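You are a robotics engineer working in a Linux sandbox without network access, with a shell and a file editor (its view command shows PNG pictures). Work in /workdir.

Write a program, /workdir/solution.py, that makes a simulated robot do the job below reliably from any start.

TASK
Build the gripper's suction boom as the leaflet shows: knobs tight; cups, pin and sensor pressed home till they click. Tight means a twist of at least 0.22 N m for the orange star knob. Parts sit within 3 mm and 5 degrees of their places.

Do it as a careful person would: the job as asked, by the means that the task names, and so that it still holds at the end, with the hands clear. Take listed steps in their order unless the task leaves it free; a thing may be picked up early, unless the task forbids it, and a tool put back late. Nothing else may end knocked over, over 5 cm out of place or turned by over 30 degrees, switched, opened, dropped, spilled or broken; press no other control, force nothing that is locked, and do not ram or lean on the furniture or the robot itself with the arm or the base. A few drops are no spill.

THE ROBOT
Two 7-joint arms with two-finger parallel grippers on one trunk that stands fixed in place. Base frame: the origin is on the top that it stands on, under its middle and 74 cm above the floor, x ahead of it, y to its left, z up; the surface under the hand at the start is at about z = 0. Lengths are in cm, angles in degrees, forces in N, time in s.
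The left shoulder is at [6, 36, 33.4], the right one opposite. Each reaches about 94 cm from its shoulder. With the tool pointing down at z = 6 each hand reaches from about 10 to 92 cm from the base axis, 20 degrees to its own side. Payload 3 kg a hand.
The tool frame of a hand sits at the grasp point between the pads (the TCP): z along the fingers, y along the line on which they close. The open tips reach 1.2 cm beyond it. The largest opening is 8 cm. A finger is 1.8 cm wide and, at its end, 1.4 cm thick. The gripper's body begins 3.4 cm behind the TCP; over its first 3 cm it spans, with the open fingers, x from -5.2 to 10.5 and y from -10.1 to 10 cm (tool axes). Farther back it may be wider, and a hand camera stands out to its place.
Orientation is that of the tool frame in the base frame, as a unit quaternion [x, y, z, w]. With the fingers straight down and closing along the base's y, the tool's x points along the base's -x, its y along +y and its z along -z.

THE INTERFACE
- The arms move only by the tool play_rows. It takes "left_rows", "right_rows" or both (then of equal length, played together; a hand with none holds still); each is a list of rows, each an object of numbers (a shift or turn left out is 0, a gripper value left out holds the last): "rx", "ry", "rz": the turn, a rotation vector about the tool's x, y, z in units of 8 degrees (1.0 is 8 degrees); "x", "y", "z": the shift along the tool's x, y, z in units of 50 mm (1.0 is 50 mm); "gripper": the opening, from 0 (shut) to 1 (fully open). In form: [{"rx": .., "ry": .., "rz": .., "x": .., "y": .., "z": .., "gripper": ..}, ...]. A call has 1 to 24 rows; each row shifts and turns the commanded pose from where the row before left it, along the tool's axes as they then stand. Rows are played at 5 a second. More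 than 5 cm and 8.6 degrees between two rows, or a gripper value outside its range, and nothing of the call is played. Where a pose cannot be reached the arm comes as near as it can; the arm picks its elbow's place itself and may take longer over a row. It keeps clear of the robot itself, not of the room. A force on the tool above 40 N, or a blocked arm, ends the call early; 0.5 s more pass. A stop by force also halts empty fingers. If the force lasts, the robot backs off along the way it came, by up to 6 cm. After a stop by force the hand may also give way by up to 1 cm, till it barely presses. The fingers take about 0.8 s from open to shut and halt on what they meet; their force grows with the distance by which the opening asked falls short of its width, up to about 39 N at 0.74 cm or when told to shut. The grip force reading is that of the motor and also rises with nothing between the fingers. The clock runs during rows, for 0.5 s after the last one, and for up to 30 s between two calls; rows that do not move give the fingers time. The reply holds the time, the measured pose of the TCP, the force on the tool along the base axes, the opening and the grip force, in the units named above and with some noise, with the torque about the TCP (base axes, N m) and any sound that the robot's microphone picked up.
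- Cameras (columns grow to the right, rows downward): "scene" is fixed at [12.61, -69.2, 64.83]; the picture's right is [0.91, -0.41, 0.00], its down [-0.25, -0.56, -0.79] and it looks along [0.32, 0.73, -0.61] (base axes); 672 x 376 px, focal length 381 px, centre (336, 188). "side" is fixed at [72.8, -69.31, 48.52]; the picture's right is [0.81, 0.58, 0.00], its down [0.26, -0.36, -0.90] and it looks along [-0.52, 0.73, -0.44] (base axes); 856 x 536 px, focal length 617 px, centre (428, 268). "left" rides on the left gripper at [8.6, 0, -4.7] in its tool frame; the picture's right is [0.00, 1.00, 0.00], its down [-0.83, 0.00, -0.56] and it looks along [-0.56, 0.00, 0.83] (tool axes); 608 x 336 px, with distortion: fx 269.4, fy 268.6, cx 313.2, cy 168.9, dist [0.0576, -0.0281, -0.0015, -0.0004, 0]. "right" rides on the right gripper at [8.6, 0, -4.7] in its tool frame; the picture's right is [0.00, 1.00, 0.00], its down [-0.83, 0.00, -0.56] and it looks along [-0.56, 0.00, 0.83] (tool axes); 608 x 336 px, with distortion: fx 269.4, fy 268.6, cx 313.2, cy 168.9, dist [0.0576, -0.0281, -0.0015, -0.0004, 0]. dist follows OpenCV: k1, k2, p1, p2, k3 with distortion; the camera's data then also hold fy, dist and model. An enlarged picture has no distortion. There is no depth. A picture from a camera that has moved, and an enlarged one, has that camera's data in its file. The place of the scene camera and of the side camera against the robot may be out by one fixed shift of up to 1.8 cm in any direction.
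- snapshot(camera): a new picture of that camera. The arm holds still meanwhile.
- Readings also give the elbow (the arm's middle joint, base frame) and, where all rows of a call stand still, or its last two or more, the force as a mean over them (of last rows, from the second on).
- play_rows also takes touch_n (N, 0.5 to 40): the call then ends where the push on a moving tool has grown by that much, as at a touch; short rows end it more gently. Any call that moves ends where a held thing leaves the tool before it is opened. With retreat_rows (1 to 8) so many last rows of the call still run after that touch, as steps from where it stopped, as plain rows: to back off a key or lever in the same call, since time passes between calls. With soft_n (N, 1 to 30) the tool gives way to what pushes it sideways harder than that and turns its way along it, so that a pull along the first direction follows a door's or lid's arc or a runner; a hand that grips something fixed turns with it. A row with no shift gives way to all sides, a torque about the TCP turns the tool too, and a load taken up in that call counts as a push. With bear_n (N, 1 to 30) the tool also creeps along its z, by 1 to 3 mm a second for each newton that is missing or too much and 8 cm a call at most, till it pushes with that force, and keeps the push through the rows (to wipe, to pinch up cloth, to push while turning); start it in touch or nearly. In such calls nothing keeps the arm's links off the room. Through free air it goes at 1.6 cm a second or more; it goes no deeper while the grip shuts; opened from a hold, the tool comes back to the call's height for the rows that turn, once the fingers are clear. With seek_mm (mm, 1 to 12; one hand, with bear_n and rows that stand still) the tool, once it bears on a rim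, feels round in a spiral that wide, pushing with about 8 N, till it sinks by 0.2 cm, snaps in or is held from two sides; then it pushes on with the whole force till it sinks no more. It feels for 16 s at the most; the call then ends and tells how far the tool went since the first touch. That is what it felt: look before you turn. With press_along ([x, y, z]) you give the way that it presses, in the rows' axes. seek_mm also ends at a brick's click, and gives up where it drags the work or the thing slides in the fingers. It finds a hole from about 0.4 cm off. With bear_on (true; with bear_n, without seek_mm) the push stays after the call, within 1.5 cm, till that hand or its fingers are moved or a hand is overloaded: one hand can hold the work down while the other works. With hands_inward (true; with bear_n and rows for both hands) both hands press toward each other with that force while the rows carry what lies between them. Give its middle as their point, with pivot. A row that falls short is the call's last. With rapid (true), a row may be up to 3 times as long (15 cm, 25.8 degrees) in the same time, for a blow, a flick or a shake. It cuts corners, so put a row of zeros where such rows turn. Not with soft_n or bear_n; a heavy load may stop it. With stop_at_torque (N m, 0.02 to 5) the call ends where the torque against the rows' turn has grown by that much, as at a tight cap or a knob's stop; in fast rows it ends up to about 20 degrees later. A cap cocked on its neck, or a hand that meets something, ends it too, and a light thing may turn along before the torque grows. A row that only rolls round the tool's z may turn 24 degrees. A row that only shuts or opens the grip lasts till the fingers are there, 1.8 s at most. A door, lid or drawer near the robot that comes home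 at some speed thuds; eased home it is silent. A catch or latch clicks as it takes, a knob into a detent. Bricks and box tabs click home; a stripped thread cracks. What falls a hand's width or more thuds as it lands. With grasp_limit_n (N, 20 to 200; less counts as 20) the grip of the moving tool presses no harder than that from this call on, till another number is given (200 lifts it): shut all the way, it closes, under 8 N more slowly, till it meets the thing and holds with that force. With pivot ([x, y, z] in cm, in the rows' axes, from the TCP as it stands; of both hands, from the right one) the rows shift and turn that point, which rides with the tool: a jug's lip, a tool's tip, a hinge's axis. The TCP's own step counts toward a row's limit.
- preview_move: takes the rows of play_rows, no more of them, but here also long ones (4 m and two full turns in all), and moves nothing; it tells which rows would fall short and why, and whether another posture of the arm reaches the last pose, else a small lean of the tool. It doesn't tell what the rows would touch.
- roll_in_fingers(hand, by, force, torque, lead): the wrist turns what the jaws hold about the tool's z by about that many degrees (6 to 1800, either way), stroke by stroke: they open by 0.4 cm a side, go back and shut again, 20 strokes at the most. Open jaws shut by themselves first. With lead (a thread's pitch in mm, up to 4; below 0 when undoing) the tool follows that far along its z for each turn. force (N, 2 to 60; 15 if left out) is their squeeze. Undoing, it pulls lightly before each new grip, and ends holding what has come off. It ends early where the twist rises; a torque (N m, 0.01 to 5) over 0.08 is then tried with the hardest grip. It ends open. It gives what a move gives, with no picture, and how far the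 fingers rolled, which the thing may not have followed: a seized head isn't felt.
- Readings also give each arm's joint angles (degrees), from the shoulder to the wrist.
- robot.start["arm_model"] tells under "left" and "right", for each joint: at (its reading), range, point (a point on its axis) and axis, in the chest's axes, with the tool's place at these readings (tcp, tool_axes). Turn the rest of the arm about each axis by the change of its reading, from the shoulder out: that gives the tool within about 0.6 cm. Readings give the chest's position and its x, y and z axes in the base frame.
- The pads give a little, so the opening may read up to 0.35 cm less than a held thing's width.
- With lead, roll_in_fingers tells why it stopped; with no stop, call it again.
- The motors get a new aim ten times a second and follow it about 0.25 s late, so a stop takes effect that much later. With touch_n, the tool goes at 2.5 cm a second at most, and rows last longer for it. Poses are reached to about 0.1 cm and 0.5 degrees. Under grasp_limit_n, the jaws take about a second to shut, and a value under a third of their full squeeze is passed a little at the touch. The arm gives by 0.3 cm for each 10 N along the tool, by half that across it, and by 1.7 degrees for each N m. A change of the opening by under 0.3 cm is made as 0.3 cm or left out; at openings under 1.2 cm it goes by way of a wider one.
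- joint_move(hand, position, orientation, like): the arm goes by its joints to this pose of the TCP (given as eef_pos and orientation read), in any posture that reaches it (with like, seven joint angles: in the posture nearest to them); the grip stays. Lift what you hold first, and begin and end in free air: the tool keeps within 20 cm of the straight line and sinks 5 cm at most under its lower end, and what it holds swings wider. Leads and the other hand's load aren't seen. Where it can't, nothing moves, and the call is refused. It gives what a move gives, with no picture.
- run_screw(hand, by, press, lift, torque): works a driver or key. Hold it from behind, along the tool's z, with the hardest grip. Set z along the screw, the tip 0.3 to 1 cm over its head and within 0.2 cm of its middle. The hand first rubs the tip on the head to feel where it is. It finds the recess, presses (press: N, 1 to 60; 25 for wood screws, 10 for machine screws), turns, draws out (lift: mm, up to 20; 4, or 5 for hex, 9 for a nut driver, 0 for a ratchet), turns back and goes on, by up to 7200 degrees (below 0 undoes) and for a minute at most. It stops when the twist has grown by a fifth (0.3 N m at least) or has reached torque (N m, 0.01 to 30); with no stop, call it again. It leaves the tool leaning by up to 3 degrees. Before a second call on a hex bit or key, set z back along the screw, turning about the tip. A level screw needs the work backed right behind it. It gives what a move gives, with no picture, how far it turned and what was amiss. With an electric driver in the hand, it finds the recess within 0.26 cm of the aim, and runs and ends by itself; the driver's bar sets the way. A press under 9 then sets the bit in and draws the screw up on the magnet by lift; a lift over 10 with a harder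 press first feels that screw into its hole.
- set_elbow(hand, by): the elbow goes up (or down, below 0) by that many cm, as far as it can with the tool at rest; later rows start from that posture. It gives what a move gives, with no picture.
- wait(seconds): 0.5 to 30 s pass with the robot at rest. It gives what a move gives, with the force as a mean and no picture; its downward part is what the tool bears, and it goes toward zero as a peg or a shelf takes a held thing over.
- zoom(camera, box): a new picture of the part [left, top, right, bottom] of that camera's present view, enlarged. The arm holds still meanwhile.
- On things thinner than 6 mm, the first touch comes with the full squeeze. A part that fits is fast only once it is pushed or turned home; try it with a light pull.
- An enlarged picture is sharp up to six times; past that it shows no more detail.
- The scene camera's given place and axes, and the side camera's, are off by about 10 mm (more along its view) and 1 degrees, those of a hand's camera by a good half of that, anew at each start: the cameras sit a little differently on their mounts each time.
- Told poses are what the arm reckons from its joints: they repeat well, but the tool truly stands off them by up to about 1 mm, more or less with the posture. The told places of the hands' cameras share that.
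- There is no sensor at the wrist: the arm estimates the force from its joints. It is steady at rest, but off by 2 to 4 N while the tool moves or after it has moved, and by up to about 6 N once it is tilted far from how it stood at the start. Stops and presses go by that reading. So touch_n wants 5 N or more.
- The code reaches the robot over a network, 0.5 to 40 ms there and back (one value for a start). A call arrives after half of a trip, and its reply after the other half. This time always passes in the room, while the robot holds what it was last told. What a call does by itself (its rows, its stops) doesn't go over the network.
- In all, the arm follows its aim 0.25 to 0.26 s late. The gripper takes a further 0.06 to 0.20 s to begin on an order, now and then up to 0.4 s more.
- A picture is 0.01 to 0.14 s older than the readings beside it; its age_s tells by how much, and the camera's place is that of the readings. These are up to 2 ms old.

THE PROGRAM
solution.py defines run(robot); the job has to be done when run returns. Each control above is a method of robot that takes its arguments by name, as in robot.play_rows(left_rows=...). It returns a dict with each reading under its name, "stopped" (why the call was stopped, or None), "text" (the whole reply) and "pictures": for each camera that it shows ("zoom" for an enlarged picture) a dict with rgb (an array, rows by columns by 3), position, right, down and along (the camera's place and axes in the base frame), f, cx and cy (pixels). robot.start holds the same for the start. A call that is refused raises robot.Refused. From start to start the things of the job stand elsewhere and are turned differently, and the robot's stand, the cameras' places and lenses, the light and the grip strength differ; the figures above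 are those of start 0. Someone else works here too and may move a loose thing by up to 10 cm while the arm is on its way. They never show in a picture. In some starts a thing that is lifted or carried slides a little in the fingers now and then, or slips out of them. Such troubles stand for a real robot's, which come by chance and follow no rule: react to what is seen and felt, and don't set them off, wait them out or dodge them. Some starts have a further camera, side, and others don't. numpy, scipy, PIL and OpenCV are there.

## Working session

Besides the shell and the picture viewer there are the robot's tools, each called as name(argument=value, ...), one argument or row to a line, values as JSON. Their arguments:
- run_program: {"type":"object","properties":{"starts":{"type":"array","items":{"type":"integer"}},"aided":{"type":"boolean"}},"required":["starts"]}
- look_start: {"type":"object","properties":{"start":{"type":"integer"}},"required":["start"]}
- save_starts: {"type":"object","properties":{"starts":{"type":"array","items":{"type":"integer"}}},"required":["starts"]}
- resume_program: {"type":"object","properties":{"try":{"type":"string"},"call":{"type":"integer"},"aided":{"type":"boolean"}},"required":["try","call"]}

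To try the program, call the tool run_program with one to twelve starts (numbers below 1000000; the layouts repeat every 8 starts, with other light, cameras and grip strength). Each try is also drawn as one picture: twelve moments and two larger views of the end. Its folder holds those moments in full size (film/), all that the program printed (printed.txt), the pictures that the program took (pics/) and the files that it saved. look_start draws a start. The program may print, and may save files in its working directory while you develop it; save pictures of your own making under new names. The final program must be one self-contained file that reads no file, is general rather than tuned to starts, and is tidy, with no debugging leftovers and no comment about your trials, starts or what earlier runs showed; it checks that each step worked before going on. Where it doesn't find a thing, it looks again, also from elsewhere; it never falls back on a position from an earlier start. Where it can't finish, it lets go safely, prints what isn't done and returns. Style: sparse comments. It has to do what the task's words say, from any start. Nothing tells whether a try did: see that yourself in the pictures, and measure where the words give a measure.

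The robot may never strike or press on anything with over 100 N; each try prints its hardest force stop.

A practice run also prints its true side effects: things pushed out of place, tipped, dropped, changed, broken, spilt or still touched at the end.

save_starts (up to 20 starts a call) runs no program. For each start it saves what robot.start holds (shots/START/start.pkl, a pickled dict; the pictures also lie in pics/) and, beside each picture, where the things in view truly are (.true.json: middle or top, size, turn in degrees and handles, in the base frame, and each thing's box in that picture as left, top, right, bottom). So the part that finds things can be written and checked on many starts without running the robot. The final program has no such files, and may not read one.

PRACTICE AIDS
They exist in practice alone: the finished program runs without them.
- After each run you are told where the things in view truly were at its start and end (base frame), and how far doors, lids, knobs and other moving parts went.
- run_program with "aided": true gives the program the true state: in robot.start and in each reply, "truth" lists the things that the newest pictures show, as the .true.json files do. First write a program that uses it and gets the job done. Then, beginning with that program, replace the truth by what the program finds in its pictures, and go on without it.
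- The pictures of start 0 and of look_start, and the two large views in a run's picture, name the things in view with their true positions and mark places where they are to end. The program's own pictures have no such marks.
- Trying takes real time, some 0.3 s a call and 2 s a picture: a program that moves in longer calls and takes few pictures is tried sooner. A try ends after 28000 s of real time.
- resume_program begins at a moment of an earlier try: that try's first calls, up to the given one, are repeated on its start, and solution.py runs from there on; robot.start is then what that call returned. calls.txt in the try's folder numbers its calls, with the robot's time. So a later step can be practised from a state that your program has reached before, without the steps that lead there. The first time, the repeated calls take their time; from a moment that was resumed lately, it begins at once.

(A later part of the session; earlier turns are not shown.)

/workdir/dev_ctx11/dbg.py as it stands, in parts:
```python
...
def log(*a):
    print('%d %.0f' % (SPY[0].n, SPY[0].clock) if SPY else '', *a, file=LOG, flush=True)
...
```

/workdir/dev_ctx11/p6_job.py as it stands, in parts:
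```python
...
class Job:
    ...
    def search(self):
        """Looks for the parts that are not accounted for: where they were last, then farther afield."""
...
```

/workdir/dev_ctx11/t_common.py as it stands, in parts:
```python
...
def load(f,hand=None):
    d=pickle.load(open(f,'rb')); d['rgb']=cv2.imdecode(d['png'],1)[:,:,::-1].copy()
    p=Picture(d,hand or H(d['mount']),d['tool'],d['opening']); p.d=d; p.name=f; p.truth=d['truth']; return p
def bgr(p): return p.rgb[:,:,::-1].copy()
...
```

```bash
cd /workdir; cat dev/dbg.py; cat dev/t_common.py; cat dev/show.sh dev/lg.sh dev/ev.sh
```

```text
# ---- dev only
import pickle, time, traceback
np.set_printoptions(precision=2, suppress=True, linewidth=200)
LOG = open('log.txt', 'w')
class Spy:
    def __init__(s, robot):
        s.r = robot; s.start = robot.start; s.Refused = robot.Refused; s.n = 0; s.clock = 0; s.truth = None; s.said = {}
    def __getattr__(s, name):
        def f(**k):
            try:
                r = getattr(s.r, name)(**k)
            except s.r.Refused as e:
                s.n += 1
                log('REFUSED', name, e); raise
            s.n += 1
            s.clock = r.get('clock', s.clock)
            if 'truth' in r and name in ('zoom', 'snapshot'):
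                T = r['truth']; s.truth = T['things'] if isinstance(T, dict) else T
            if name == 'preview_move':
                if 'fall short' in r['text']: log('  preview', ' '.join(r['text'].split())[:170])
            elif 'left_eef_pos' in r:
                h = 'left' if 'left_rows' in k or k.get('hand') == 'left' else 'right'
                extra = {a: v for a, v in r.items() if not a.startswith(('left_', 'right_', 'chest', 'left joints', 'right joints', 'stopped', 'stops so', 'head pan')) and a not in ('text', 'truth', 'pictures', 'clock')}
                extra = {a: v for a, v in extra.items() if s.said.get(a) != v or a == 'heard'}; s.said.update(extra)
                R = Rotation.from_quat(r[h + '_orientation']).as_matrix()
                log('  ', h[0], len(k.get(h + '_rows', [])), {a: v for a, v in k.items() if 'rows' not in a and name != 'joint_move'} or ('JM' if name == 'joint_move' else ''), r[h + '_eef_pos'], 'yaw %.0f lean %.0f' % (np.degrees(np.arctan2(-R[0, 1], R[1, 1])), np.degrees(np.arccos(min(1, -R[2, 2])))), 'F', r[h + '_wrist_force'], 'Tz', r[h + '_torque'][2], 'op', r[h + '_opening'], r[h + '_grip_force'], 'E', np.round(r[h + '_elbow']).astype(int), 'sw %.0f q3 %.0f' % (swivel(h, r), r[h + '_joint angles'][2]),
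                    (r['stopped'] or '').replace('the force on the tool changed by as much as was asked', 'TOUCH').split('; the comm')[0][:200], extra or '')
            return r
        return f
SPY = []
def swivel(h, r):
    S = np.array([6, 36 if h == 'left' else -36, 33.4]); u = np.array(r[h + '_eef_pos']) - 20.7 * Rotation.from_quat(r[h + '_orientation']).as_matrix()[:, 2] - S
    u /= np.linalg.norm(u); side = np.cross((0, 0, 1), u); side /= np.linalg.norm(side); e = r[h + '_elbow'] - S
    return np.degrees(np.arctan2(e @ side, e @ np.cross(u, side)))
def log(*a):
    print('%d %.0f' % (SPY[0].n, SPY[0].clock) if SPY else '', *a, file=LOG, flush=True)
def dump(x):
    def plain(v):
        if isinstance(v, Thing): return ('T', v.kind, v.pose, [tuple(q) for q in v.pieces])
        return [plain(w) for w in v] if isinstance(v, (list, tuple)) else v
    name = 'd%04d.pkl' % SPY[0].n
    pickle.dump(plain(x), open(name, 'wb')); return name
def xyy(T):
    return np.r_[T[:3, 3], np.degrees(np.arctan2(T[1, 0], T[0, 0])), np.degrees(np.arccos(np.clip(T[2, 2], -1, 1)))]
_picture = Hand.picture
def picture(self, *a, **k):
    p = _picture(self, *a, **k)
    ok, png = cv2.imencode('.png', p.rgb[:, :, ::-1])
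    p.name = 'p%04d' % SPY[0].n
    p.truth = SPY[0].truth
    pickle.dump(dict(png=png, f=p.f, cx=p.centre[0], cy=p.centre[1], side=self.side, tool=p.tool, opening=self.opening, mount=self.mount, told=self.told_mount, truth=SPY[0].truth, load=None if self.load is None else (self.load.kind, self.load.pose)), open(p.name + '.pkl', 'wb'))
    log('PIC', p.name, self.side, 'f %.0f' % p.f)
    return p
Hand.picture = picture
KN = {'black cup arm': 'arm', 'yellow stem spring': 'spring', 'red locator block': 'block', 'blue bellows cup': 'cup', 'tall locating pin': 'pin', 'orange-tipped sensor': 'sensor', 'orange star knob': 'knob'}
MID = {'arm': (2.3, 0, 3.65), 'block': (0, 0, 1.5), 'knob': (0, 0, 1.2), 'spring': (0, 0, 1.65), 'cup': (0, 0, 2.05), 'pin': (0, 0, 5.05), 'sensor': (0, 0, 4.05)}
def check_truth(thing, picture):
    T = [t for t in getattr(picture, 'truth', None) or [] if KN.get(t['name']) == thing.kind]
    if T:
        m = carried(thing.pose, MID[thing.kind])
        t = min(T, key=lambda t: np.linalg.norm(m - t['centre']))
        sy = SYMMETRY.get(thing.kind)
        log('    truth err', m - t['centre'], 'yaw %.1f' % ((xyy(thing.pose)[3] - t['yaw'] - 90 - 30 * (sy == 60) + sy / 2) % sy - sy / 2) if sy else '', 'tilt', t['tilt'], 'vs %.1f' % xyy(thing.pose)[4])
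_run = run
def run(robot):
    robot = Spy(robot); SPY.append(robot)
    t0 = time.process_time()
    _run(robot)
    log('END', time.process_time() - t0)
import sys,pickle,glob,json,time
exec(open('dev/p1_geom.py').read()); exec(open('dev/p2_vision.py').read())
sys.path.insert(0,'dev')
from mont import mont
np.set_printoptions(precision=3,suppress=True,linewidth=170)
CAM_AX = np.array([[0, 1., 0], [-0.8266, 0, -0.5627], [-0.5627, 0, 0.8266]]).T
U,_,V=np.linalg.svd(CAM_AX); MOUNT=pose_of([8.58,0,-4.72],U@V)
class H:
    def __init__(s,m): s.mount=m
X=np.load('tmp/D0.npy'); H0={'left':H(MOUNT@twist(X[:6])),'right':H(MOUNT@twist(X[6:12]))}
def old(f,hand=None):
    p=pickle.load(open(f,'rb')); h=p['hand']
    C=np.c_[p['right'],p['down'],p['along']]; U,_,V=np.linalg.svd(C); C=U@V
    return Picture(p,hand or H0[h],pose_of(p['last'][h+'_eef_pos'],C@MOUNT[:3,:3].T),p['last'][h+'_opening'])
def draw(pic,things,others=(),z=2,col=(255,0,255),im=None):
    if im is None: im=cv2.resize((255*(pic.rgb[:,:,::-1]/255.)**.75).astype(np.uint8),None,fx=z,fy=z,interpolation=cv2.INTER_CUBIC)
    for th in things:
        t=Template(pic,[th],[o for o in [*things,*others] if o is not th])
        for u in pic.project(t.edges): cv2.circle(im,tuple(int(x) for x in ((u+.5)*z-.5)*16),20,col,-1,cv2.LINE_AA,4)
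    return im
def xyy(T): return np.r_[T[:3,3],np.degrees(np.arctan2(T[1,0],T[0,0]))]
def load(f,hand=None):
    d=pickle.load(open(f,'rb')); d['rgb']=cv2.imdecode(d['png'],1)[:,:,::-1].copy()
    p=Picture(d,hand or H(d['mount']),d['tool'],d['opening']); p.d=d; p.name=f; p.truth=d['truth']; return p
def bgr(p): return p.rgb[:,:,::-1].copy()
exec(open('dev/p3_motion.py').read()); exec(open('dev/p4_world.py').read())
VERB=[1]
def log(*a):
    if VERB[0]: print(*a)
KN={'black cup arm':'arm','yellow stem spring':'spring','red locator block':'block','blue bellows cup':'cup','tall locating pin':'pin','orange-tipped sensor':'sensor','orange star knob':'knob'}
def true_things(pics):
    T={}
    for p in pics:
        for t in p.truth:
            k=KN.get(t['name'])
            if not k: continue
            x,y,_=t['centre']; yaw=t['yaw']+90
            P=frame(x,y,t['foot_top_z'][0],yaw+(30 if k=='knob' else 0))@frame(-2.3 if k=='arm' else 0)
            T[(k,round(x),round(y))]=Thing(k,P)
    return list(T.values())
# usage: show.sh RUN FROM TO
awk -v a=$2 -v b=$3 '$1>=a && $1<=b' /workdir/runs/$1/log.txt | grep -v " PIC \|preview" | sed "s/; the commanded.*//; s/{'hardest press[^}]*}//; s/the held thing left the tool/LEFT/; s/ (left hand)\| (right hand)//" | cut -c1-${4:-200}
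# usage: lg.sh RUN  -> log without motion lines
grep -v '^[0-9]* [0-9]*    [lr] [0-9]' /workdir/runs/$1/log.txt | grep -v ' PIC ' | cut -c1-220
# usage: ev.sh RUNNO -> troubles of each start
for d in /workdir/runs/$1_start*; do echo "== $(basename $d) swings $(grep -c SWING $d/log.txt) elbow $(grep -o '^[0-9]* [0-9]*    l .* E \[[^]]*\]' $d/log.txt | sed 's/.*E \[ *//; s/\]//' | awk '{if($2>m)m=$2}END{print m}') $(grep END $d/log.txt)"
grep "TROUBLE\|REFUSED\|GUARD\|NO ROUTE\|ENTER\|GONE\|SWEEP\|passed its limit\|blocked\|leant\|Error" $d/log.txt | sed 's/the [a-z]* hand was stopped: stopped in row [0-9]* ([a-z]* hand): the held thing left the tool.*/DROP/; s/yaw .*stopped in row//' | cut -c1-${2:-110} | head -${3:-14}; done
```

```bash
cd /workdir; sh dev/show.sh 040_start50 1435 1680 210 | grep -v "truth err"
```

```text
1435 2213 EXAMINE block [29.96  8.43  5.2  -0.5   0.  ] -> [30.    8.51  5.2  -0.42  0.  ] [ 0.6   0.95 59.74]
1437 2218    r 24  [35.99, -36.08, 14.23] yaw 15 lean 34 F [1.3, 3.8, -2.2] Tz 0.25 op 6.26 0.0 E [ 13 -36  65] sw -0 q3 -7  
1439 2218 EXAMINE sensor [ 32.   -36.97   0.5   44.95   0.  ] -> [ 32.04 -36.99   0.5   44.95   0.  ] [ 0.72  1.   12.42]
1440 2218 PLAN sensor right mount 0.92 [  0.    5.9   1.8 330.  -24.    0.    0.    0. ] mount 0 lean 24 24 [0. 0. 1.] [ 35.     8.47   7.1  149.58   0.  ]
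1442 2220    r 4  [32.12, -36.94, 12.39] yaw 15 lean 24 F [3.0, 3.0, -0.9] Tz 0.02 op 3.25 0.0 E [  8 -37  66] sw -2 q3 -8  
1443 2220 LAST [ 0.02 -0.01] [ 0.28  0.71 39.33]
1444 2221    r 1  [32.13, -36.93, 12.39] yaw 15 lean 24 F [2.9, 3.0, -0.8] Tz 0.02 op 3.25 0.1 E [  8 -37  66] sw -2 q3 -8  
1445 2224    r 12 {'touch_n': 8} [32.12, -37.01, 6.43] yaw 15 lean 24 F [1.0, 3.5, -0.7] Tz 0.18 op 3.25 0.0 E [ 16 -36  64] sw -0 q3 -8  
1446 2225    r 2  [32.11, -37.01, 6.43] yaw 15 lean 24 F [1.1, 3.5, -0.7] Tz 0.18 op 3.25 0.0 E [ 16 -36  65] sw -0 q3 -8  
1447 2227    r 3 {'grasp_limit_n': 200} [32.11, -37.01, 6.43] yaw 15 lean 24 F [1.1, 3.3, -0.9] Tz 0.19 op 1.77 35.9 E [ 16 -36  65] sw -0 q3 -8  
1448 2227 NOTE sensor [-0.    0.01  0.  ] [ 0.21  0.72 31.51]
1449 2228    r 5  [32.09, -37.01, 7.92] yaw 15 lean 24 F [1.4, 2.7, -2.6] Tz 0.22 op 1.77 36.5 E [ 14 -36  65] sw -1 q3 -8  
1450 2230    r 4  [32.1, -37.07, 12.38] yaw 15 lean 24 F [1.5, 1.2, -4.0] Tz 0.06 op 1.77 36.1 E [  8 -37  66] sw -2 q3 -8  
1452 2234    r 24  [40.49, -5.83, 18.29] yaw 92 lean 23 F [1.9, -1.7, -1.9] Tz -0.08 op 0.0 24.6 E [ 15 -28  64] sw -2 q3 12 stopped in row 17: LEFT {'heard': 'thud'}
1452 2234 TROUBLE the right hand was stopped: stopped in row 17: LEFT
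1453 2235    r 3  [40.49, -5.82, 18.29] yaw 92 lean 23 F [0.9, -0.3, -0.8] Tz -0.09 op 0.0 25.1 E [ 15 -28  64] sw -2 q3 12  
1455 2236    r 4  [40.5, -5.82, 23.98] yaw 92 lean 23 F [0.8, 1.3, -0.8] Tz 0.03 op 0.0 25.1 E [ 12 -30  65] sw -0 q3 13  
1457 2237    r 4  [40.64, -1.85, 19.58] yaw 90 lean 34 F [1.5, -0.2, -0.6] Tz -0.12 op 0.0 24.8 E [ 18 -24  62] sw -4 q3 14  
1458 2237 LEADS sensor [(0.97, [28.6, -0.9, 3.7], 0), (0.73, [18.3, -0.5, 3.7], 0), (0.47, [37.8, 1.7, 1.0], 88)]
1460 2244    r 24  [35.95, -35.95, 62.03] yaw -0 lean 0 F [-0.5, 1.5, 0.2] Tz -0.04 op 0.0 25.2 E [ -7 -39  63] sw -7 q3 -6  
1462 2249    l 24  [25.59, 4.08, 15.57] yaw -60 lean 10 F [0.8, 0.9, 1.1] Tz -0.01 op 3.38 0.1 E [ 4 33 66] sw -6 q3 26  
1463 2250    l 2  [25.62, 4.09, 15.6] yaw -60 lean 10 F [0.6, 0.8, 1.0] Tz -0.02 op 3.38 0.0 E [ 4 33 66] sw -6 q3 26  
1466 2253    l 12  [23.45, 0.36, 21.95] yaw -15 lean 5 F [0.6, 0.1, 1.5] Tz -0.02 op 3.38 0.2 E [ 1 33 66] sw -10 q3 35  
1467 2253 RECOGNISE sensor [29.89 -3.88  3.69] [-3.31  0.  ] [0.23 1.   3.91]
1467 2253 ENTER sensor [29.89 -3.88  3.69] None False
1468 2272    l 0 JM [23.44, 0.34, 21.98] yaw -15 lean 5 F [0.0, -1.2, 1.0] Tz -0.07 op 3.38 0.1 E [ 2 34 66] sw -8 q3 29  
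1469 2273    l 0 JM [23.46, 0.35, 21.99] yaw -15 lean 5 F [0.1, 0.3, -0.2] Tz 0.11 op 3.38 0.2 E [ 4 34 66] sw -5 q3 19  
1470 2274    l 0 JM [23.43, 0.35, 21.97] yaw -15 lean 5 F [0.9, 0.5, 0.6] Tz 0.04 op 3.38 0.0 E [ 5 35 66] sw -3 q3 12  
1471 2275    l 0 JM [23.45, 0.35, 21.98] yaw -15 lean 5 F [0.0, 1.2, 1.5] Tz 0.14 op 3.38 0.2 E [ 6 35 66] sw -1 q3 4  
1471 2275 SWING 4 [ 29. -17.  35. 151.  18.  47.  35.] [ 61. -14.   2. 152.   6.  46.  44.]
1473 2280    l 24  [36.0, 36.02, 61.99] yaw -0 lean 0 F [0.0, 0.9, 2.1] Tz 0.0 op 3.38 0.0 E [-5 48 62] sw 26 q3 -19  
1474 2281    l 2  [36.0, 36.01, 61.98] yaw -0 lean 0 F [0.1, 1.0, 2.1] Tz 0.0 op 3.38 0.1 E [-5 48 62] sw 26 q3 -19  
1476 2281 SWEEP sensor right 35 0.8 [29.89 -3.88  3.69] -> [28.7  -3.55  3.69] lean 34.65548287062044 [39.92 -2.61  4.04] [37.1  -3.64  4.04]
1478 2286    r 22  [29.39, -35.08, 14.23] yaw 30 lean 34 F [2.4, 3.0, -2.3] Tz 0.2 op 0.0 25.0 E [  7 -37  66] sw -2 q3 -8  
1480 2286 EXAMINE pin [ 25.97 -37.06   0.5   -0.05   0.  ] -> [ 26.09 -36.91   0.5   -0.05   0.  ] [ 0.19  1.   21.06]
1481 2286 PLAN pin right stage 4.84 [  0.    8.1   1.4 180.   35.    0.    0.    0. ] mount 0 lean 35 35 [0. 0. 1.] [ 26.09 -36.91   0.5   -0.05   0.  ]
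1483 2292    r 24  [45.35, -37.57, 17.46] yaw 175 lean 35 F [2.4, 2.9, -2.5] Tz 0.19 op 2.81 0.1 E [ 19 -35  63] sw 2 q3 -15  
1484 2295    r 13  [26.11, -36.81, 14.6] yaw -180 lean 35 F [3.1, 4.0, -2.6] Tz 0.19 op 2.81 0.0 E [  5 -39  66] sw -5 q3 -18  
1485 2295 LAST [-0.13 -0.02] [ 0.24  1.   32.24]
1486 2296    r 1  [26.02, -36.89, 14.62] yaw -180 lean 35 F [2.2, 3.4, -2.4] Tz 0.23 op 2.81 0.1 E [  5 -39  66] sw -5 q3 -18  
1487 2299    r 13 {'touch_n': 8} [26.09, -36.93, 8.63] yaw -180 lean 35 F [3.5, 3.5, -3.1] Tz 0.26 op 2.81 0.1 E [ 12 -37  65] sw -1 q3 -19  
1488 2300    r 2  [26.08, -36.93, 8.61] yaw -180 lean 35 F [3.5, 3.5, -3.1] Tz 0.26 op 2.81 0.0 E [ 12 -37  65] sw -1 q3 -19  
1489 2302    r 3 {'grasp_limit_n': 200} [26.08, -36.93, 8.61] yaw -180 lean 35 F [3.5, 3.9, -3.0] Tz 0.26 op 1.34 36.1 E [ 12 -37  65] sw -1 q3 -19  
1490 2302 NOTE pin [-0.03 -0.03  0.  ] [ 0.26  1.   30.68]
1491 2304    r 5  [26.05, -36.89, 10.09] yaw -180 lean 35 F [2.0, 3.4, -4.4] Tz 0.07 op 1.34 35.9 E [ 10 -37  66] sw -2 q3 -19  
1492 2305    r 4  [26.05, -36.94, 14.61] yaw -180 lean 35 F [2.6, 3.5, -4.3] Tz 0.28 op 1.34 36.4 E [  5 -39  66] sw -5 q3 -18  
1494 2310    r 24  [48.76, -26.56, 18.62] yaw 126 lean 32 F [1.0, 3.4, -3.5] Tz 0.09 op 1.34 36.1 E [ 20 -32  63] sw 3 q3 -15  
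1495 2316    r 24  [45.35, -5.0, 20.43] yaw 17 lean 34 F [0.5, 1.8, -4.9] Tz 0.06 op 1.34 36.2 E [ 20 -26  61] sw 5 q3 -14  
1496 2318    r 8  [44.56, -3.26, 10.7] yaw 10 lean 35 F [1.2, 3.3, -4.1] Tz 0.25 op 1.34 36.5 E [ 23 -22  58] sw 8 q3 -14  
1497 2322    r 17 {'touch_n': 8} [39.95, -2.58, 4.03] yaw 10 lean 35 F [3.1, 3.8, -3.3] Tz 0.23 op 1.34 35.4 E [ 23 -20  56] sw 8 q3 -10  
1498 2324    r 8 {'touch_n': 8} [37.15, -3.57, 4.02] yaw 10 lean 35 F [3.8, 3.3, -2.7] Tz 0.1 op 1.34 35.7 E [ 22 -20  57] sw 7 q3 -9  
1499 2326    r 5  [39.95, -2.62, 4.03] yaw 10 lean 35 F [2.7, 3.2, -3.9] Tz 0.21 op 1.34 35.6 E [ 23 -20  56] sw 8 q3 -10  
1500 2328    r 9  [44.48, -3.22, 10.67] yaw 10 lean 35 F [2.1, 4.6, -2.6] Tz 0.25 op 1.34 36.0 E [ 23 -22  58] sw 8 q3 -13  
1501 2329    r 3  [44.46, -3.22, 10.65] yaw 10 lean 35 F [2.1, 4.6, -2.6] Tz 0.24 op 1.34 36.1 E [ 23 -22  58] sw 8 q3 -13  
1503 2335    r 24  [48.72, -19.54, 18.45] yaw 89 lean 32 F [2.4, 4.5, -2.9] Tz 0.4 op 1.34 36.2 E [ 20 -30  62] sw 4 q3 -13  
1504 2340    r 24  [42.03, -37.55, 13.99] yaw -180 lean 35 F [2.3, 3.4, -1.8] Tz 0.25 op 1.34 35.5 E [ 19 -35  64] sw 2 q3 -16  
1505 2342    r 10  [26.07, -36.85, 11.59] yaw 180 lean 35 F [2.1, 3.2, -3.0] Tz 0.17 op 0.0 28.1 E [  8 -38  66] sw -3 q3 -16 stopped in row 10: LEFT 
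1507 2344    r 8  [26.07, -36.86, 24.02] yaw -180 lean 35 F [2.3, 4.9, -2.6] Tz 0.32 op 0.0 28.1 E [ -4 -40  64] sw -8 q3 -14  
1509 2346    r 0 JM [26.08, -36.86, 24.01] yaw -180 lean 35 F [3.7, 2.7, -2.0] Tz 0.17 op 0.0 27.5 E [ -4 -43  64] sw -12 q3 -21  
1509 2346 SWING 1 [  11.  -33.  -13.  162.   -6.   85. -175.] [  19.  -34.  -21.  162.   -9.   86. -171.]
1510 2351    r 23  [23.94, -6.45, 21.83] yaw 30 lean 5 F [1.5, 2.1, 0.8] Tz 0.03 op 0.0 27.9 E [ -5 -34  64] sw 18 q3 40  
1512 2352    r 0 JM [23.94, -6.47, 21.86] yaw 30 lean 5 F [0.9, 1.4, 0.8] Tz 0.13 op 0.0 28.1 E [ -3 -36  65] sw 14 q3 33  
1513 2353    r 0 JM [23.92, -6.46, 21.85] yaw 30 lean 5 F [1.4, 1.8, 0.3] Tz 0.0 op 0.0 27.6 E [ -1 -37  65] sw 10 q3 25  
1514 2354    r 0 JM [23.95, -6.46, 21.86] yaw 30 lean 5 F [2.0, 1.8, 0.1] Tz 0.0 op 0.0 28.4 E [  0 -38  65] sw 7 q3 19  
1515 2355    r 0 JM [23.93, -6.46, 21.85] yaw 30 lean 5 F [1.0, 2.4, 0.8] Tz -0.05 op 0.0 28.4 E [  2 -39  66] sw 4 q3 10  
1516 2356    r 0 JM [23.93, -6.46, 21.86] yaw 30 lean 5 F [0.4, 1.3, -0.3] Tz 0.01 op 0.0 27.9 E [  3 -40  66] sw 1 q3 4  
1516 2356 SWING 5 [ 20. -29.  40. 159.  26.  52.   8.] [ 56. -23.   2. 160.   4.  47.  25.]
1518 2359    r 12  [27.28, -9.24, 15.52] yaw 75 lean 10 F [-0.3, 0.4, -1.0] Tz 0.0 op 0.0 28.0 E [  7 -38  66] sw -3 q3 -12  
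1519 2359 ASKEW [ 33.64  -2.7    6.42   6.48 103.71] [0.26 0.46 5.75]
1519 2359 RECOGNISE sensor [30.27 -1.48  5.55] [  6.48 103.71] [0.26 0.46 5.75]
1519 2359 ENTER sensor [30.27 -1.48  5.55] None False
1521 2364    r 11  [27.77, 0.35, 19.54] yaw 105 lean 34 F [-0.5, -1.2, -1.1] Tz 0.03 op 0.0 28.1 E [ 11 -25  64] sw -1 q3 7  
1522 2364 LEADS pin [(0.58, [38.1, 1.6, 0.8], 88), (0.53, [27.6, -17.6, 7.8], 88), (0.48, [28.2, -11.8, 7.8], 88), (0.39, [35.3, 1.0, 7.8], 88), (0.19, [24.6, 1.4, 4.5], 0), (0.09, [36.0, 3.7, 4.5], 0)]
1524 2369    r 18  [41.01, 4.32, 13.44] yaw 45 lean 34 F [1.4, -0.1, -2.5] Tz 0.02 op 0.0 28.1 E [ 21 -18  56] sw 2 q3 -4  
1527 2372    r 12  [37.47, -0.93, 13.74] yaw 75 lean 5 F [0.9, 0.5, -0.8] Tz -0.04 op 0.0 27.8 E [ 14 -26  64] sw -0 q3 -1  
1528 2372 RECOGNISE pin [38.04  1.47  0.83] [-74.01  92.5 ] [ 0.12  0.69 83.46]
1528 2372 ENTER pin [38.04  1.47  0.83] None False
1528 2372 TROUBLE no hand can get at the sensor
1530 2377    r 5  [37.48, -1.02, 24.01] yaw 75 lean 5 F [0.8, 2.6, 0.4] Tz 0.02 op 0.0 27.8 E [ 10 -31  66] sw -0 q3 0  
1532 2380    r 12  [30.35, 5.44, 16.78] yaw 90 lean 48 F [-0.2, -2.1, -1.4] Tz 0.04 op 0.0 27.6 E [ 16 -16  57] sw -2 q3 5  
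1535 2384    r 16  [32.82, -2.15, 18.47] yaw 165 lean 5 F [1.7, 2.3, -0.6] Tz 0.03 op 0.0 28.4 E [  9 -32  66] sw 0 q3 6  
1536 2384 RECOGNISE sensor [29.4  -3.41  5.55] [ 22.38 103.71] [0.23 1.   5.52]
1536 2384 ENTER sensor [29.4  -3.41  5.55] None False
1536 2384 TROUBLE no hand can get at the sensor
1538 2389    r 4  [32.87, -2.08, 24.02] yaw 165 lean 5 F [1.1, 1.2, 0.6] Tz -0.13 op 0.0 27.6 E [  6 -35  66] sw 1 q3 6  
1540 2393    r 16  [29.54, -9.24, 17.4] yaw 90 lean 10 F [1.0, 0.7, 0.6] Tz 0.06 op 0.0 28.4 E [  4 -37  66] sw 2 q3 6  
1543 2396    r 10  [29.23, -2.58, 18.71] yaw 105 lean 20 F [0.2, 1.1, -1.0] Tz 0.07 op 0.0 28.1 E [  9 -30  65] sw 1 q3 24  
1544 2396 ASKEW [34.02 -2.77  7.61  2.01 96.45] [ 0.37  1.   33.35]
1544 2396 RECOGNISE sensor [30.35 -2.75  7.19] [ 2.01 96.45] [ 0.37  1.   33.35]
1544 2396 ENTER sensor [30.35 -2.75  7.19] None False
1544 2396 TROUBLE no hand can get at the sensor
1546 2402    r 4  [29.25, -2.61, 23.95] yaw 105 lean 20 F [-0.6, 0.4, -1.7] Tz -0.01 op 0.0 28.2 E [  6 -32  66] sw 4 q3 24  
1548 2404    r 7  [30.37, 4.17, 18.45] yaw 90 lean 48 F [0.1, 0.0, -2.2] Tz 0.05 op 0.0 28.1 E [ 19 -19  58] sw -11 q3 25  
1551 2406    r 6  [30.52, -1.98, 20.39] yaw 90 lean 20 F [1.3, 0.2, 0.4] Tz -0.08 op 0.0 28.1 E [ 10 -30  65] sw 0 q3 26  
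1552 2406 RECOGNISE sensor [30.37 -3.15  7.19] [ 1.83 96.45] [ 0.39  1.   42.09]
1552 2406 ENTER sensor [30.37 -3.15  7.19] None False
1552 2406 TROUBLE no hand can get at the sensor
1554 2412    r 3  [30.42, -1.88, 24.02] yaw 90 lean 20 F [1.6, 1.0, -0.4] Tz -0.13 op 0.0 27.7 E [  8 -31  66] sw 2 q3 26  
1556 2413    r 4  [30.45, -5.73, 20.12] yaw 90 lean 5 F [1.7, 3.0, -0.6] Tz 0.05 op 0.0 28.1 E [  5 -34  66] sw 5 q3 20  
1559 2416    r 10  [29.38, 0.7, 19.79] yaw 105 lean 34 F [-0.6, 1.0, -1.0] Tz -0.02 op 0.0 27.8 E [ 13 -26  64] sw -5 q3 30  
1560 2416 RECOGNISE sensor [30.33 -2.86  7.19] [ 2.21 96.45] [ 0.24  0.73 33.81]
1560 2416 ENTER sensor [30.33 -2.86  7.19] None False
1560 2416 TROUBLE no hand can get at the sensor
1562 2421    r 4  [29.43, 0.75, 23.99] yaw 105 lean 34 F [-0.1, -0.4, -1.3] Tz 0.02 op 0.0 28.2 E [ 11 -27  65] sw -2 q3 30  
1564 2423    r 5  [30.49, 4.09, 18.42] yaw 90 lean 48 F [0.6, -1.5, -2.9] Tz -0.02 op 0.0 28.2 E [ 19 -19  58] sw -11 q3 25  
1567 2426    r 12  [30.47, -5.48, 20.07] yaw 90 lean 5 F [-1.3, 1.0, 0.1] Tz 0.08 op 0.0 28.1 E [  5 -33  66] sw 5 q3 21  
1568 2426 RECOGNISE sensor [30.39 -2.63  7.19] [ 2.2  96.45] [ 0.42  1.   39.56]
1568 2426 ENTER sensor [30.39 -2.63  7.19] None False
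1568 2426 TROUBLE no hand can get at the sensor
1568 2426 Traceback (most recent call last):
1569 2432    l 0 JM [36.0, 36.01, 61.97] yaw -0 lean 0 F [-0.3, 1.3, 0.3] Tz -0.02 op 3.38 0.1 E [-6 45 63] sw 20 q3 -15  
1570 2433    l 0 JM [36.02, 36.01, 61.96] yaw -0 lean 0 F [0.3, 0.3, 2.4] Tz 0.15 op 3.38 0.1 E [-6 42 63] sw 13 q3 -10  
1571 2434    l 0 JM [36.01, 36.0, 61.96] yaw -0 lean 0 F [1.3, 1.5, 2.0] Tz -0.05 op 3.38 0.0 E [-7 39 63] sw 6 q3 -5  
1572 2435    l 0 JM [36.01, 36.0, 61.95] yaw -0 lean 0 F [1.2, 0.9, 0.8] Tz 0.17 op 3.38 0.0 E [-7 36 63] sw 1 q3 -0  
1572 2435 SWING 4 [ 38. -42. -19. 110. -14. 110.  19.] [  1. -38.  -0. 111.  -0. 107.   0.]
1574 2436    l 3  [36.0, 36.01, 61.97] yaw -0 lean 0 F [1.2, 0.8, 0.9] Tz 0.17 op 3.38 0.1 E [-7 36 63] sw 1 q3 -0  
1576 2441    r 24  [35.96, -36.08, 61.98] yaw -0 lean 0 F [0.8, 2.0, 0.2] Tz -0.04 op 0.0 27.7 E [ -7 -36  63] sw 0 q3 0  
1576 2441 END 266.49811636500004
```

```bash
cd /workdir; export OMP_NUM_THREADS=1 OPENBLAS_NUM_THREADS=1; ls runs/040_start50/*.pkl | tail -32 | tr '\n' ' '; cat > dev/t29.py <<'E'
exec(open('dev/t_common.py').read())
R='runs/040_start50/'
ims=[]
for n in (1458,1464,1467,1522,1525,1528,1541,1544,1568):
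    p=load(R+'p%04d.pkl'%n); ims.append(cv2.resize(bgr(p),None,fx=520/p.size[0],fy=520/p.size[0]))
h=max(i.shape[0] for i in ims); ims=[np.pad(i,((0,h-i.shape[0]),(0,0),(0,0))) for i in ims]
cv2.imwrite('tmp/a.png',np.vstack([np.hstack(ims[k:k+3]) for k in (0,3,6)]))
E
python dev/t29.py
```

```text
runs/040_start50/p1405.pkl runs/040_start50/p1409.pkl runs/040_start50/p1414.pkl runs/040_start50/p1420.pkl runs/040_start50/p1431.pkl runs/040_start50/p1435.pkl runs/040_start50/p1438.pkl runs/040_start50/p1439.pkl runs/040_start50/p1443.pkl runs/040_start50/p1448.pkl runs/040_start50/p1458.pkl runs/040_start50/p1464.pkl runs/040_start50/p1467.pkl runs/040_start50/p1479.pkl runs/040_start50/p1480.pkl runs/040_start50/p1485.pkl runs/040_start50/p1490.pkl runs/040_start50/p1511.pkl runs/040_start50/p1519.pkl runs/040_start50/p1522.pkl runs/040_start50/p1525.pkl runs/040_start50/p1528.pkl runs/040_start50/p1533.pkl runs/040_start50/p1536.pkl runs/040_start50/p1541.pkl runs/040_start50/p1544.pkl runs/040_start50/p1549.pkl runs/040_start50/p1552.pkl runs/040_start50/p1557.pkl runs/040_start50/p1560.pkl runs/040_start50/p1565.pkl runs/040_start50/p1568.pkl 
```

View /workdir/tmp/a.png

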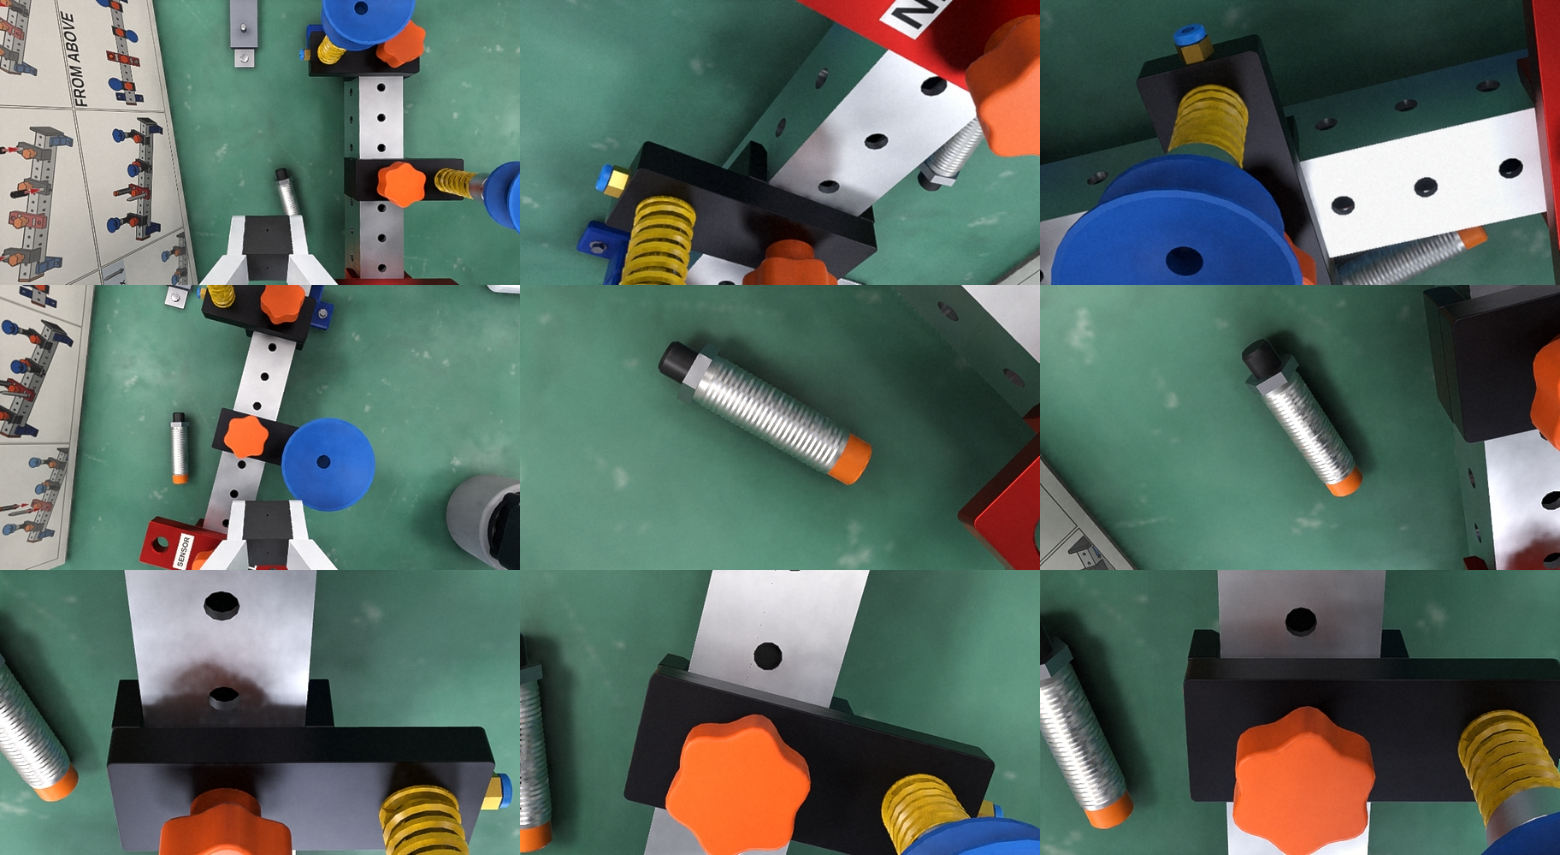

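```bash
cd /workdir; cat > dev/t30.py <<'E'
import glob,re
for f in sorted(glob.glob('runs/0[2-4]*/log.txt')):
    L=open(f).read().split('\n')
    for i,l in enumerate(L):
        if ' RECOGNISE ' in l:
            err=next((m for m in L[i+1:i+2] if 'truth err' in m),None)
            ent=any(' ENTER ' in m for m in L[i+1:i+3])
            e=None
            if err:
                v=[float(x) for x in re.search(r'truth err \[([^\]]*)\]',err).group(1).split()]; e=round(sum(x*x for x in v)**.5,1)
            w=l.split()
            nums=re.findall(r'\[([^\]]*)\]',l)
            if len(nums)<3: continue
            ed,co,le=[float(x) for x in nums[-1].split()]
            if ent and (e is None or e>1.0 or le<14 or ed<0.2) or (not ent and e is not None and e<1.0):
                print(f[5:-8],w[0],w[3],'ENT' if ent else 'rej',e,nums[0],'|',nums[1].split()[-1],'|',ed,co,le,'ASKEW' if 'ASKEW' in L[i-1] else '')
E
python dev/t30.py | cut -c1-130; grep -h RECOGNISE runs/0[2-4]*/log.txt | wc -l;  grep -h " ENTER " runs/0[2-4]*/log.txt | wc -l
```

```text
034_start3 164 arm rej 0.1 30.03 40.55  2.36 | 0. | 0.39 1.0 131.3 
034_start3 650 knob rej 0.3 49.45 16.13  1.42 | 58. | 0.12 0.94 38.25 ASKEW
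035_start0 1659 pin ENT 68.2  12.   -62.03   0.83 | 92.5 | 0.13 0.84 81.12 
035_start0 1698 pin ENT 68.0  27.6  -62.69   0.83 | 92.5 | 0.12 0.99 83.46 
035_start0 1730 pin ENT 67.5  16.06 -61.72   0.83 | 92.5 | 0.11 0.89 82.94 
035_start0 1763 pin ENT 68.3   9.5  -61.73   0.83 | 92.5 | 0.16 0.85 79.82 
035_start0 1802 pin ENT 67.2  30.43 -61.76   0.83 | 92.5 | 0.16 0.97 83.2 
035_start0 1834 pin ENT 67.4  17.26 -61.73   0.83 | 92.5 | 0.15 0.9 82.94 
035_start0 1868 pin ENT 68.2   9.87 -61.72   0.83 | 92.5 | 0.16 0.84 79.82 
035_start0 1917 pin ENT 68.1  27.23 -62.8    0.83 | 92.5 | 0.12 0.99 83.46 
035_start0 1949 pin ENT 67.6  14.62 -61.8    0.83 | 92.5 | 0.13 0.92 83.46 
035_start0 1986 pin ENT 68.0  28.96 -62.67   0.83 | 92.5 | 0.11 0.99 83.46 
035_start0 2018 pin ENT 67.6  14.85 -61.82   0.83 | 92.5 | 0.13 0.93 83.46 
035_start0 2055 pin ENT 68.1  29.5  -62.59   0.83 | 92.5 | 0.11 0.99 83.72 
035_start0 2098 pin ENT 43.0  29.69 -37.36   0.83 | 92.5 | 0.18 1.0 14.82 
035_start0 2106 pin ENT 43.5  29.71 -37.84   0.83 | 92.5 | 0.13 1.0 12.48 
035_start0 2114 pin ENT 42.1  28.21 -36.44   0.83 | 92.5 | 0.13 1.0 13.78 
035_start1 511 pin ENT 5.6  24.66 -21.36   0.83 | 92.5 | 0.39 1.0 7.28 
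035_start1 1631 pin ENT 27.7  12.39 -47.02   0.83 | 92.5 | 0.19 0.53 81.64 
035_start1 1740 pin ENT 34.6 50.26  3.53  0.83 | 92.5 | 0.12 1.0 81.38 
035_start1 1821 pin ENT 37.1 51.74 -0.47  0.83 | 92.5 | 0.17 0.98 82.68 
035_start1 1992 pin ENT 45.9 60.85  1.36  0.83 | 92.5 | 0.12 0.98 84.5 
035_start1 2574 pin ENT 49.9 65.81 34.3   0.83 | 92.5 | 0.14 0.98 85.54 
035_start3 436 knob rej 0.7 32.62 16.56  1.53 | 90. | 0.15 0.73 33.45 ASKEW
035_start5 581 pin ENT 5.6  29.65 -47.22   0.83 | 92.5 | 0.57 1.0 3.64 
037_start29 104 knob ENT None  37.06 -12.36   1.04 | 180. | 0.48 0.99 51.6 
037_start29 140 knob ENT None  56.5  -32.84   1.04 | 180. | 0.51 0.95 52.8 
037_start29 171 knob ENT None  54.93 -32.38   1.04 | 180. | 0.49 0.95 57.15 
037_start29 203 knob ENT None  57.14 -34.67   1.42 | 58. | 0.58 1.0 39.6 
037_start29 240 knob ENT None  56.13 -54.91   1.25 | 0. | 0.6 1.0 27.45 
037_start29 1003 knob ENT None 44.95 -9.79  1.53 | 90. | 0.32 0.99 41.55 
037_start29 1035 knob ENT None  42.26 -10.95   1.42 | 58. | 0.36 1.0 40.95 
037_start29 1067 knob ENT None  56.6  -33.71   1.25 | 0. | 0.65 1.0 27.0 
037_start29 1335 spring ENT None 36.01 33.9   1.   | 90. | 0.36 0.98 36.6 
037_start29 1374 spring ENT None 38.6  36.12  1.61 | 0. | 0.59 1.0 41.7 
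040_start50 1467 sensor ENT 9.9 29.89 -3.88  3.69 | 0. | 0.23 1.0 3.91 
040_start50 1519 sensor ENT 9.4 30.27 -1.48  5.55 | 103.71 | 0.26 0.46 5.75 ASKEW
040_start50 1528 pin ENT 40.7 38.04  1.47  0.83 | 92.5 | 0.12 0.69 83.46 
040_start50 1536 sensor ENT 10.8 29.4  -3.41  5.55 | 103.71 | 0.23 1.0 5.52 
040_start50 1544 sensor ENT 10.7 30.35 -2.75  7.19 | 96.45 | 0.37 1.0 33.35 ASKEW
040_start50 1552 sensor ENT 10.8 30.37 -3.15  7.19 | 96.45 | 0.39 1.0 42.09 
040_start50 1560 sensor ENT 10.7 30.33 -2.86  7.19 | 96.45 | 0.24 0.73 33.81 
040_start50 1568 sensor ENT 10.6 30.39 -2.63  7.19 | 96.45 | 0.42 1.0 39.56 
220
176
```

```bash
cd /workdir; cat > dev/t30.py <<'E'
import glob,re
from collections import defaultdict
D=defaultdict(list)
for f in sorted(glob.glob('runs/0[2-4]*/log.txt')):
    L=open(f).read().split('\n')
    for i,l in enumerate(L):
        if ' RECOGNISE ' in l:
            err=next((m for m in L[i+1:i+2] if 'truth err' in m),None)
            e=None
            if err:
                v=[float(x) for x in re.search(r'truth err \[([^\]]*)\]',err).group(1).split()]; e=round(sum(x*x for x in v)**.5,1)
            w=l.split()
            nums=re.findall(r'\[([^\]]*)\]',l)
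            if len(nums)<3: continue
            ed,co,le=[float(x) for x in nums[-1].split()]
            if e is not None and e<1: D[w[3]].append((ed,co,le,f[5:-8],w[0],nums[1].split()[-1]))
for k,v in D.items():
    print(k,len(v)); print(' by edge',sorted(v)[:5]); print(' by len',sorted(v,key=lambda t:t[2])[:3]); print(' by col',sorted(v,key=lambda t:t[1])[:3])
print([x for x in D['pin']]); print(D['sensor'])
E
python dev/t30.py | cut -c1-900; ls runs | tr '\n' ' '; du -sh runs; df -h /workdir | tail -1
```

```text
arm 17
 by edge [(0.28, 0.78, 137.02, '034_start0', '297', '90.'), (0.3, 0.75, 141.96, '034_start3', '205', '90.'), (0.3, 0.76, 138.06, '034_start0', '402', '90.'), (0.32, 0.68, 141.7, '034_start0', '334', '90.'), (0.32, 0.74, 137.02, '034_start3', '289', '90.')]
 by len [(0.37, 0.95, 122.46, '034_start0', '464', '0.'), (0.42, 0.96, 123.24, '034_start0', '364', '0.'), (0.39, 0.99, 126.62, '040_start44', '120', '0.')]
 by col [(0.33, 0.67, 145.34, '034_start0', '433', '90.'), (0.32, 0.68, 141.7, '034_start0', '334', '90.'), (0.32, 0.74, 137.02, '034_start3', '289', '90.')]
spring 48
 by edge [(0.24, 0.92, 36.15, '034_start3', '211', '90.'), (0.26, 0.9, 30.0, '034_start2', '1185', '90.'), (0.27, 0.95, 44.25, '034_start3', '1346', '90.'), (0.27, 0.97, 36.6, '040_start50', '1015', '90.'), (0.27, 0.97, 44.4, '035_start5', '587', '90.')]
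 by len [(0.28, 0.91, 25.2, '035_start5', '180', '90.'), (0.33, 0.94, 27.9, '034_start3', '250', '90.'), (0.26, 0.9, 30.0, '034_start2', '1185', '90.')]
 by col [(0.35, 0.88, 36.75, '035_start1', '517', '90.'), (0.26, 0.9, 30.0, '034_start2', '1185', '90.'), (0.28, 0.91, 25.2, '035_start5', '180', '90.')]
block 2
 by edge [(0.55, 0.79, 158.05, '034_start0', '531', '0.'), (0.59, 0.85, 156.6, '039_start43', '335', '0.')]
 by len [(0.59, 0.85, 156.6, '039_start43', '335', '0.'), (0.55, 0.79, 158.05, '034_start0', '531', '0.')]
 by col [(0.55, 0.79, 158.05, '034_start0', '531', '0.'), (0.59, 0.85, 156.6, '039_start43', '335', '0.')]
knob 50
 by edge [(0.12, 0.94, 38.25, '034_start3', '650', '58.'), (0.15, 0.73, 33.45, '035_start3', '436', '90.'), (0.28, 0.82, 41.25, '035_start5', '215', '58.'), (0.29, 0.79, 46.65, '035_start3', '544', '58.'), (0.29, 0.8, 48.75, '035_start5', '630', '58.')]
 by len [(0.4, 0.99, 16.65, '035_start1', '998', '26.39'), (0.59, 1.0, 26.55, '034_start0', '692', '0.'), (0.72, 1.0, 26.7, '035_start1', '1246', '0.')]
 by col [(0.15, 0.73, 33.45, '035_start3', '436', '90.'), (0.29, 0.79, 46.65, '035_start3', '544', '58.'), (0.3, 0.79, 48.75, '035_start5', '646', '58.')]
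pin 8
 by edge [(0.22, 1.0, 65.0, '035_start1', '1672', '0.'), (0.24, 1.0, 64.48, '035_start3', '430', '0.'), (0.24, 1.0, 65.0, '035_start3', '366', '0.'), (0.24, 1.0, 65.0, '035_start3', '536', '0.'), (0.25, 1.0, 66.56, '035_start0', '1329', '0.')]
 by len [(0.24, 1.0, 64.48, '035_start3', '430', '0.'), (0.22, 1.0, 65.0, '035_start1', '1672', '0.'), (0.24, 1.0, 65.0, '035_start3', '366', '0.')]
 by col [(0.25, 1.0, 66.56, '035_start0', '1329', '0.'), (0.26, 1.0, 67.08, '035_start0', '1381', '0.'), (0.22, 1.0, 65.0, '035_start1', '1672', '0.')]
sensor 14
 by edge [(0.25, 0.85, 86.48, '040_start56', '1249', '92.1'), (0.29, 0.83, 53.13, '035_start1', '3204', '0.'), (0.29, 0.87, 52.9, '035_start1', '3071', '0.'), (0.3, 0.86, 53.36, '035_start1', '2944', '0.'), (0.3, 0.87, 52.9, '035_start1', '2815', '0.')]
 by len [(0.38, 0.84, 51.98, '035_start1', '1240', '0.'), (0.38, 0.86, 52.44, '035_start1', '562', '0.'), (0.3, 0.98, 52.9, '035_start1', '2606', '0.')]
 by col [(0.35, 0.77, 52.9, '035_start5', '621', '0.'), (0.31, 0.82, 53.13, '035_start1', '1864', '0.'), (0.32, 0.82, 52.9, '035_start1', '2694', '0.')]
[(0.25, 1.0, 66.56, '035_start0', '1329', '0.'), (0.26, 1.0, 67.08, '035_start0', '1381', '0.'), (0.22, 1.0, 65.0, '035_start1', '1672', '0.'), (0.24, 1.0, 65.0, '035_start3', '366', '0.'), (0.24, 1.0, 64.48, '035_start3', '430', '0.'), (0.24, 1.0, 65.0, '035_start3', '536', '0.'), (0.3, 1.0, 67.08, '039_start43', '1390', '0.'), (0.3, 1.0, 68.12, '040_start45', '1259', '0.')]
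[(0.38, 0.86, 52.44, '035_start1', '562', '0.'), (0.37, 0.87, 55.89, '035_start1', '992', '0.'), (0.38, 0.84, 51.98, '035_start1', '1240', '0.'), (0.31, 0.82, 53.13, '035_start1', '1864', '0.'), (0.3, 0.87, 53.13, '035_start1', '2146', '0.'), (0.3, 0.98, 52.9, '035_start1', '2606', '0.'), (0.32, 0.82, 52.9, '035_start1', '2694', '0.'), (0.3, 0.87, 52.9, '035_start1', '2815', '0.'), (0.3, 0.86, 53.36, '035_start1', '2944', '0.'), (0.29, 0.87, 52.9, '035_start1', '3071', '0.'), (0.29, 0.83, 53.13, '035_start1', '3204', '0.'), (0.3, 0.87, 53.36, '035_start1', '3401', '0.'), (0.35, 0.77, 52.9, '035_start5', '621', '0.'), (0.25, 0.85, 86.48, '040_start56', '1249', '92.1')]
020_start0 020_start3 021_start0 021_start3 022_start0 022_start1 022_start11 022_start2 022_start4 022_start5 022_start6 022_start7 023_start2 024_start1 025_start2 026_start0 026_start1 026_start10 026_start3 026_start4 026_start5 026_start6 026_start7 027_start0 028_start0 029_start0 029_start4 030_start14 030_start15 030_start16 030_start17 030_start18 030_start19 030_start20 030_start21 030_start22 030_start25 030_start3 030_start5 031_start21 032_start11 032_start12 032_start2 032_start23 033_start10 033_start11 033_start12 033_start13 033_start14 033_start15 033_start8 033_start9 034_start0 034_start1 034_start2 034_start3 035_start0 035_start1 035_start3 035_start5 036_start1 037_start29 037_start33 038_start41 039_start42 039_start43 039_start44 039_start45 039_start46 039_start47 039_start48 039_start49 039_start50 039_start51 039_start52 039_start53 040_start42 040_start44 040_start45 040_start46 040_start47 040_start48 040_start50 040_start52 040_start53 040_start54 040_start55 040_start56 5.9G	runs
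/dev/vda        252G  7.4G   74G  10% /
```

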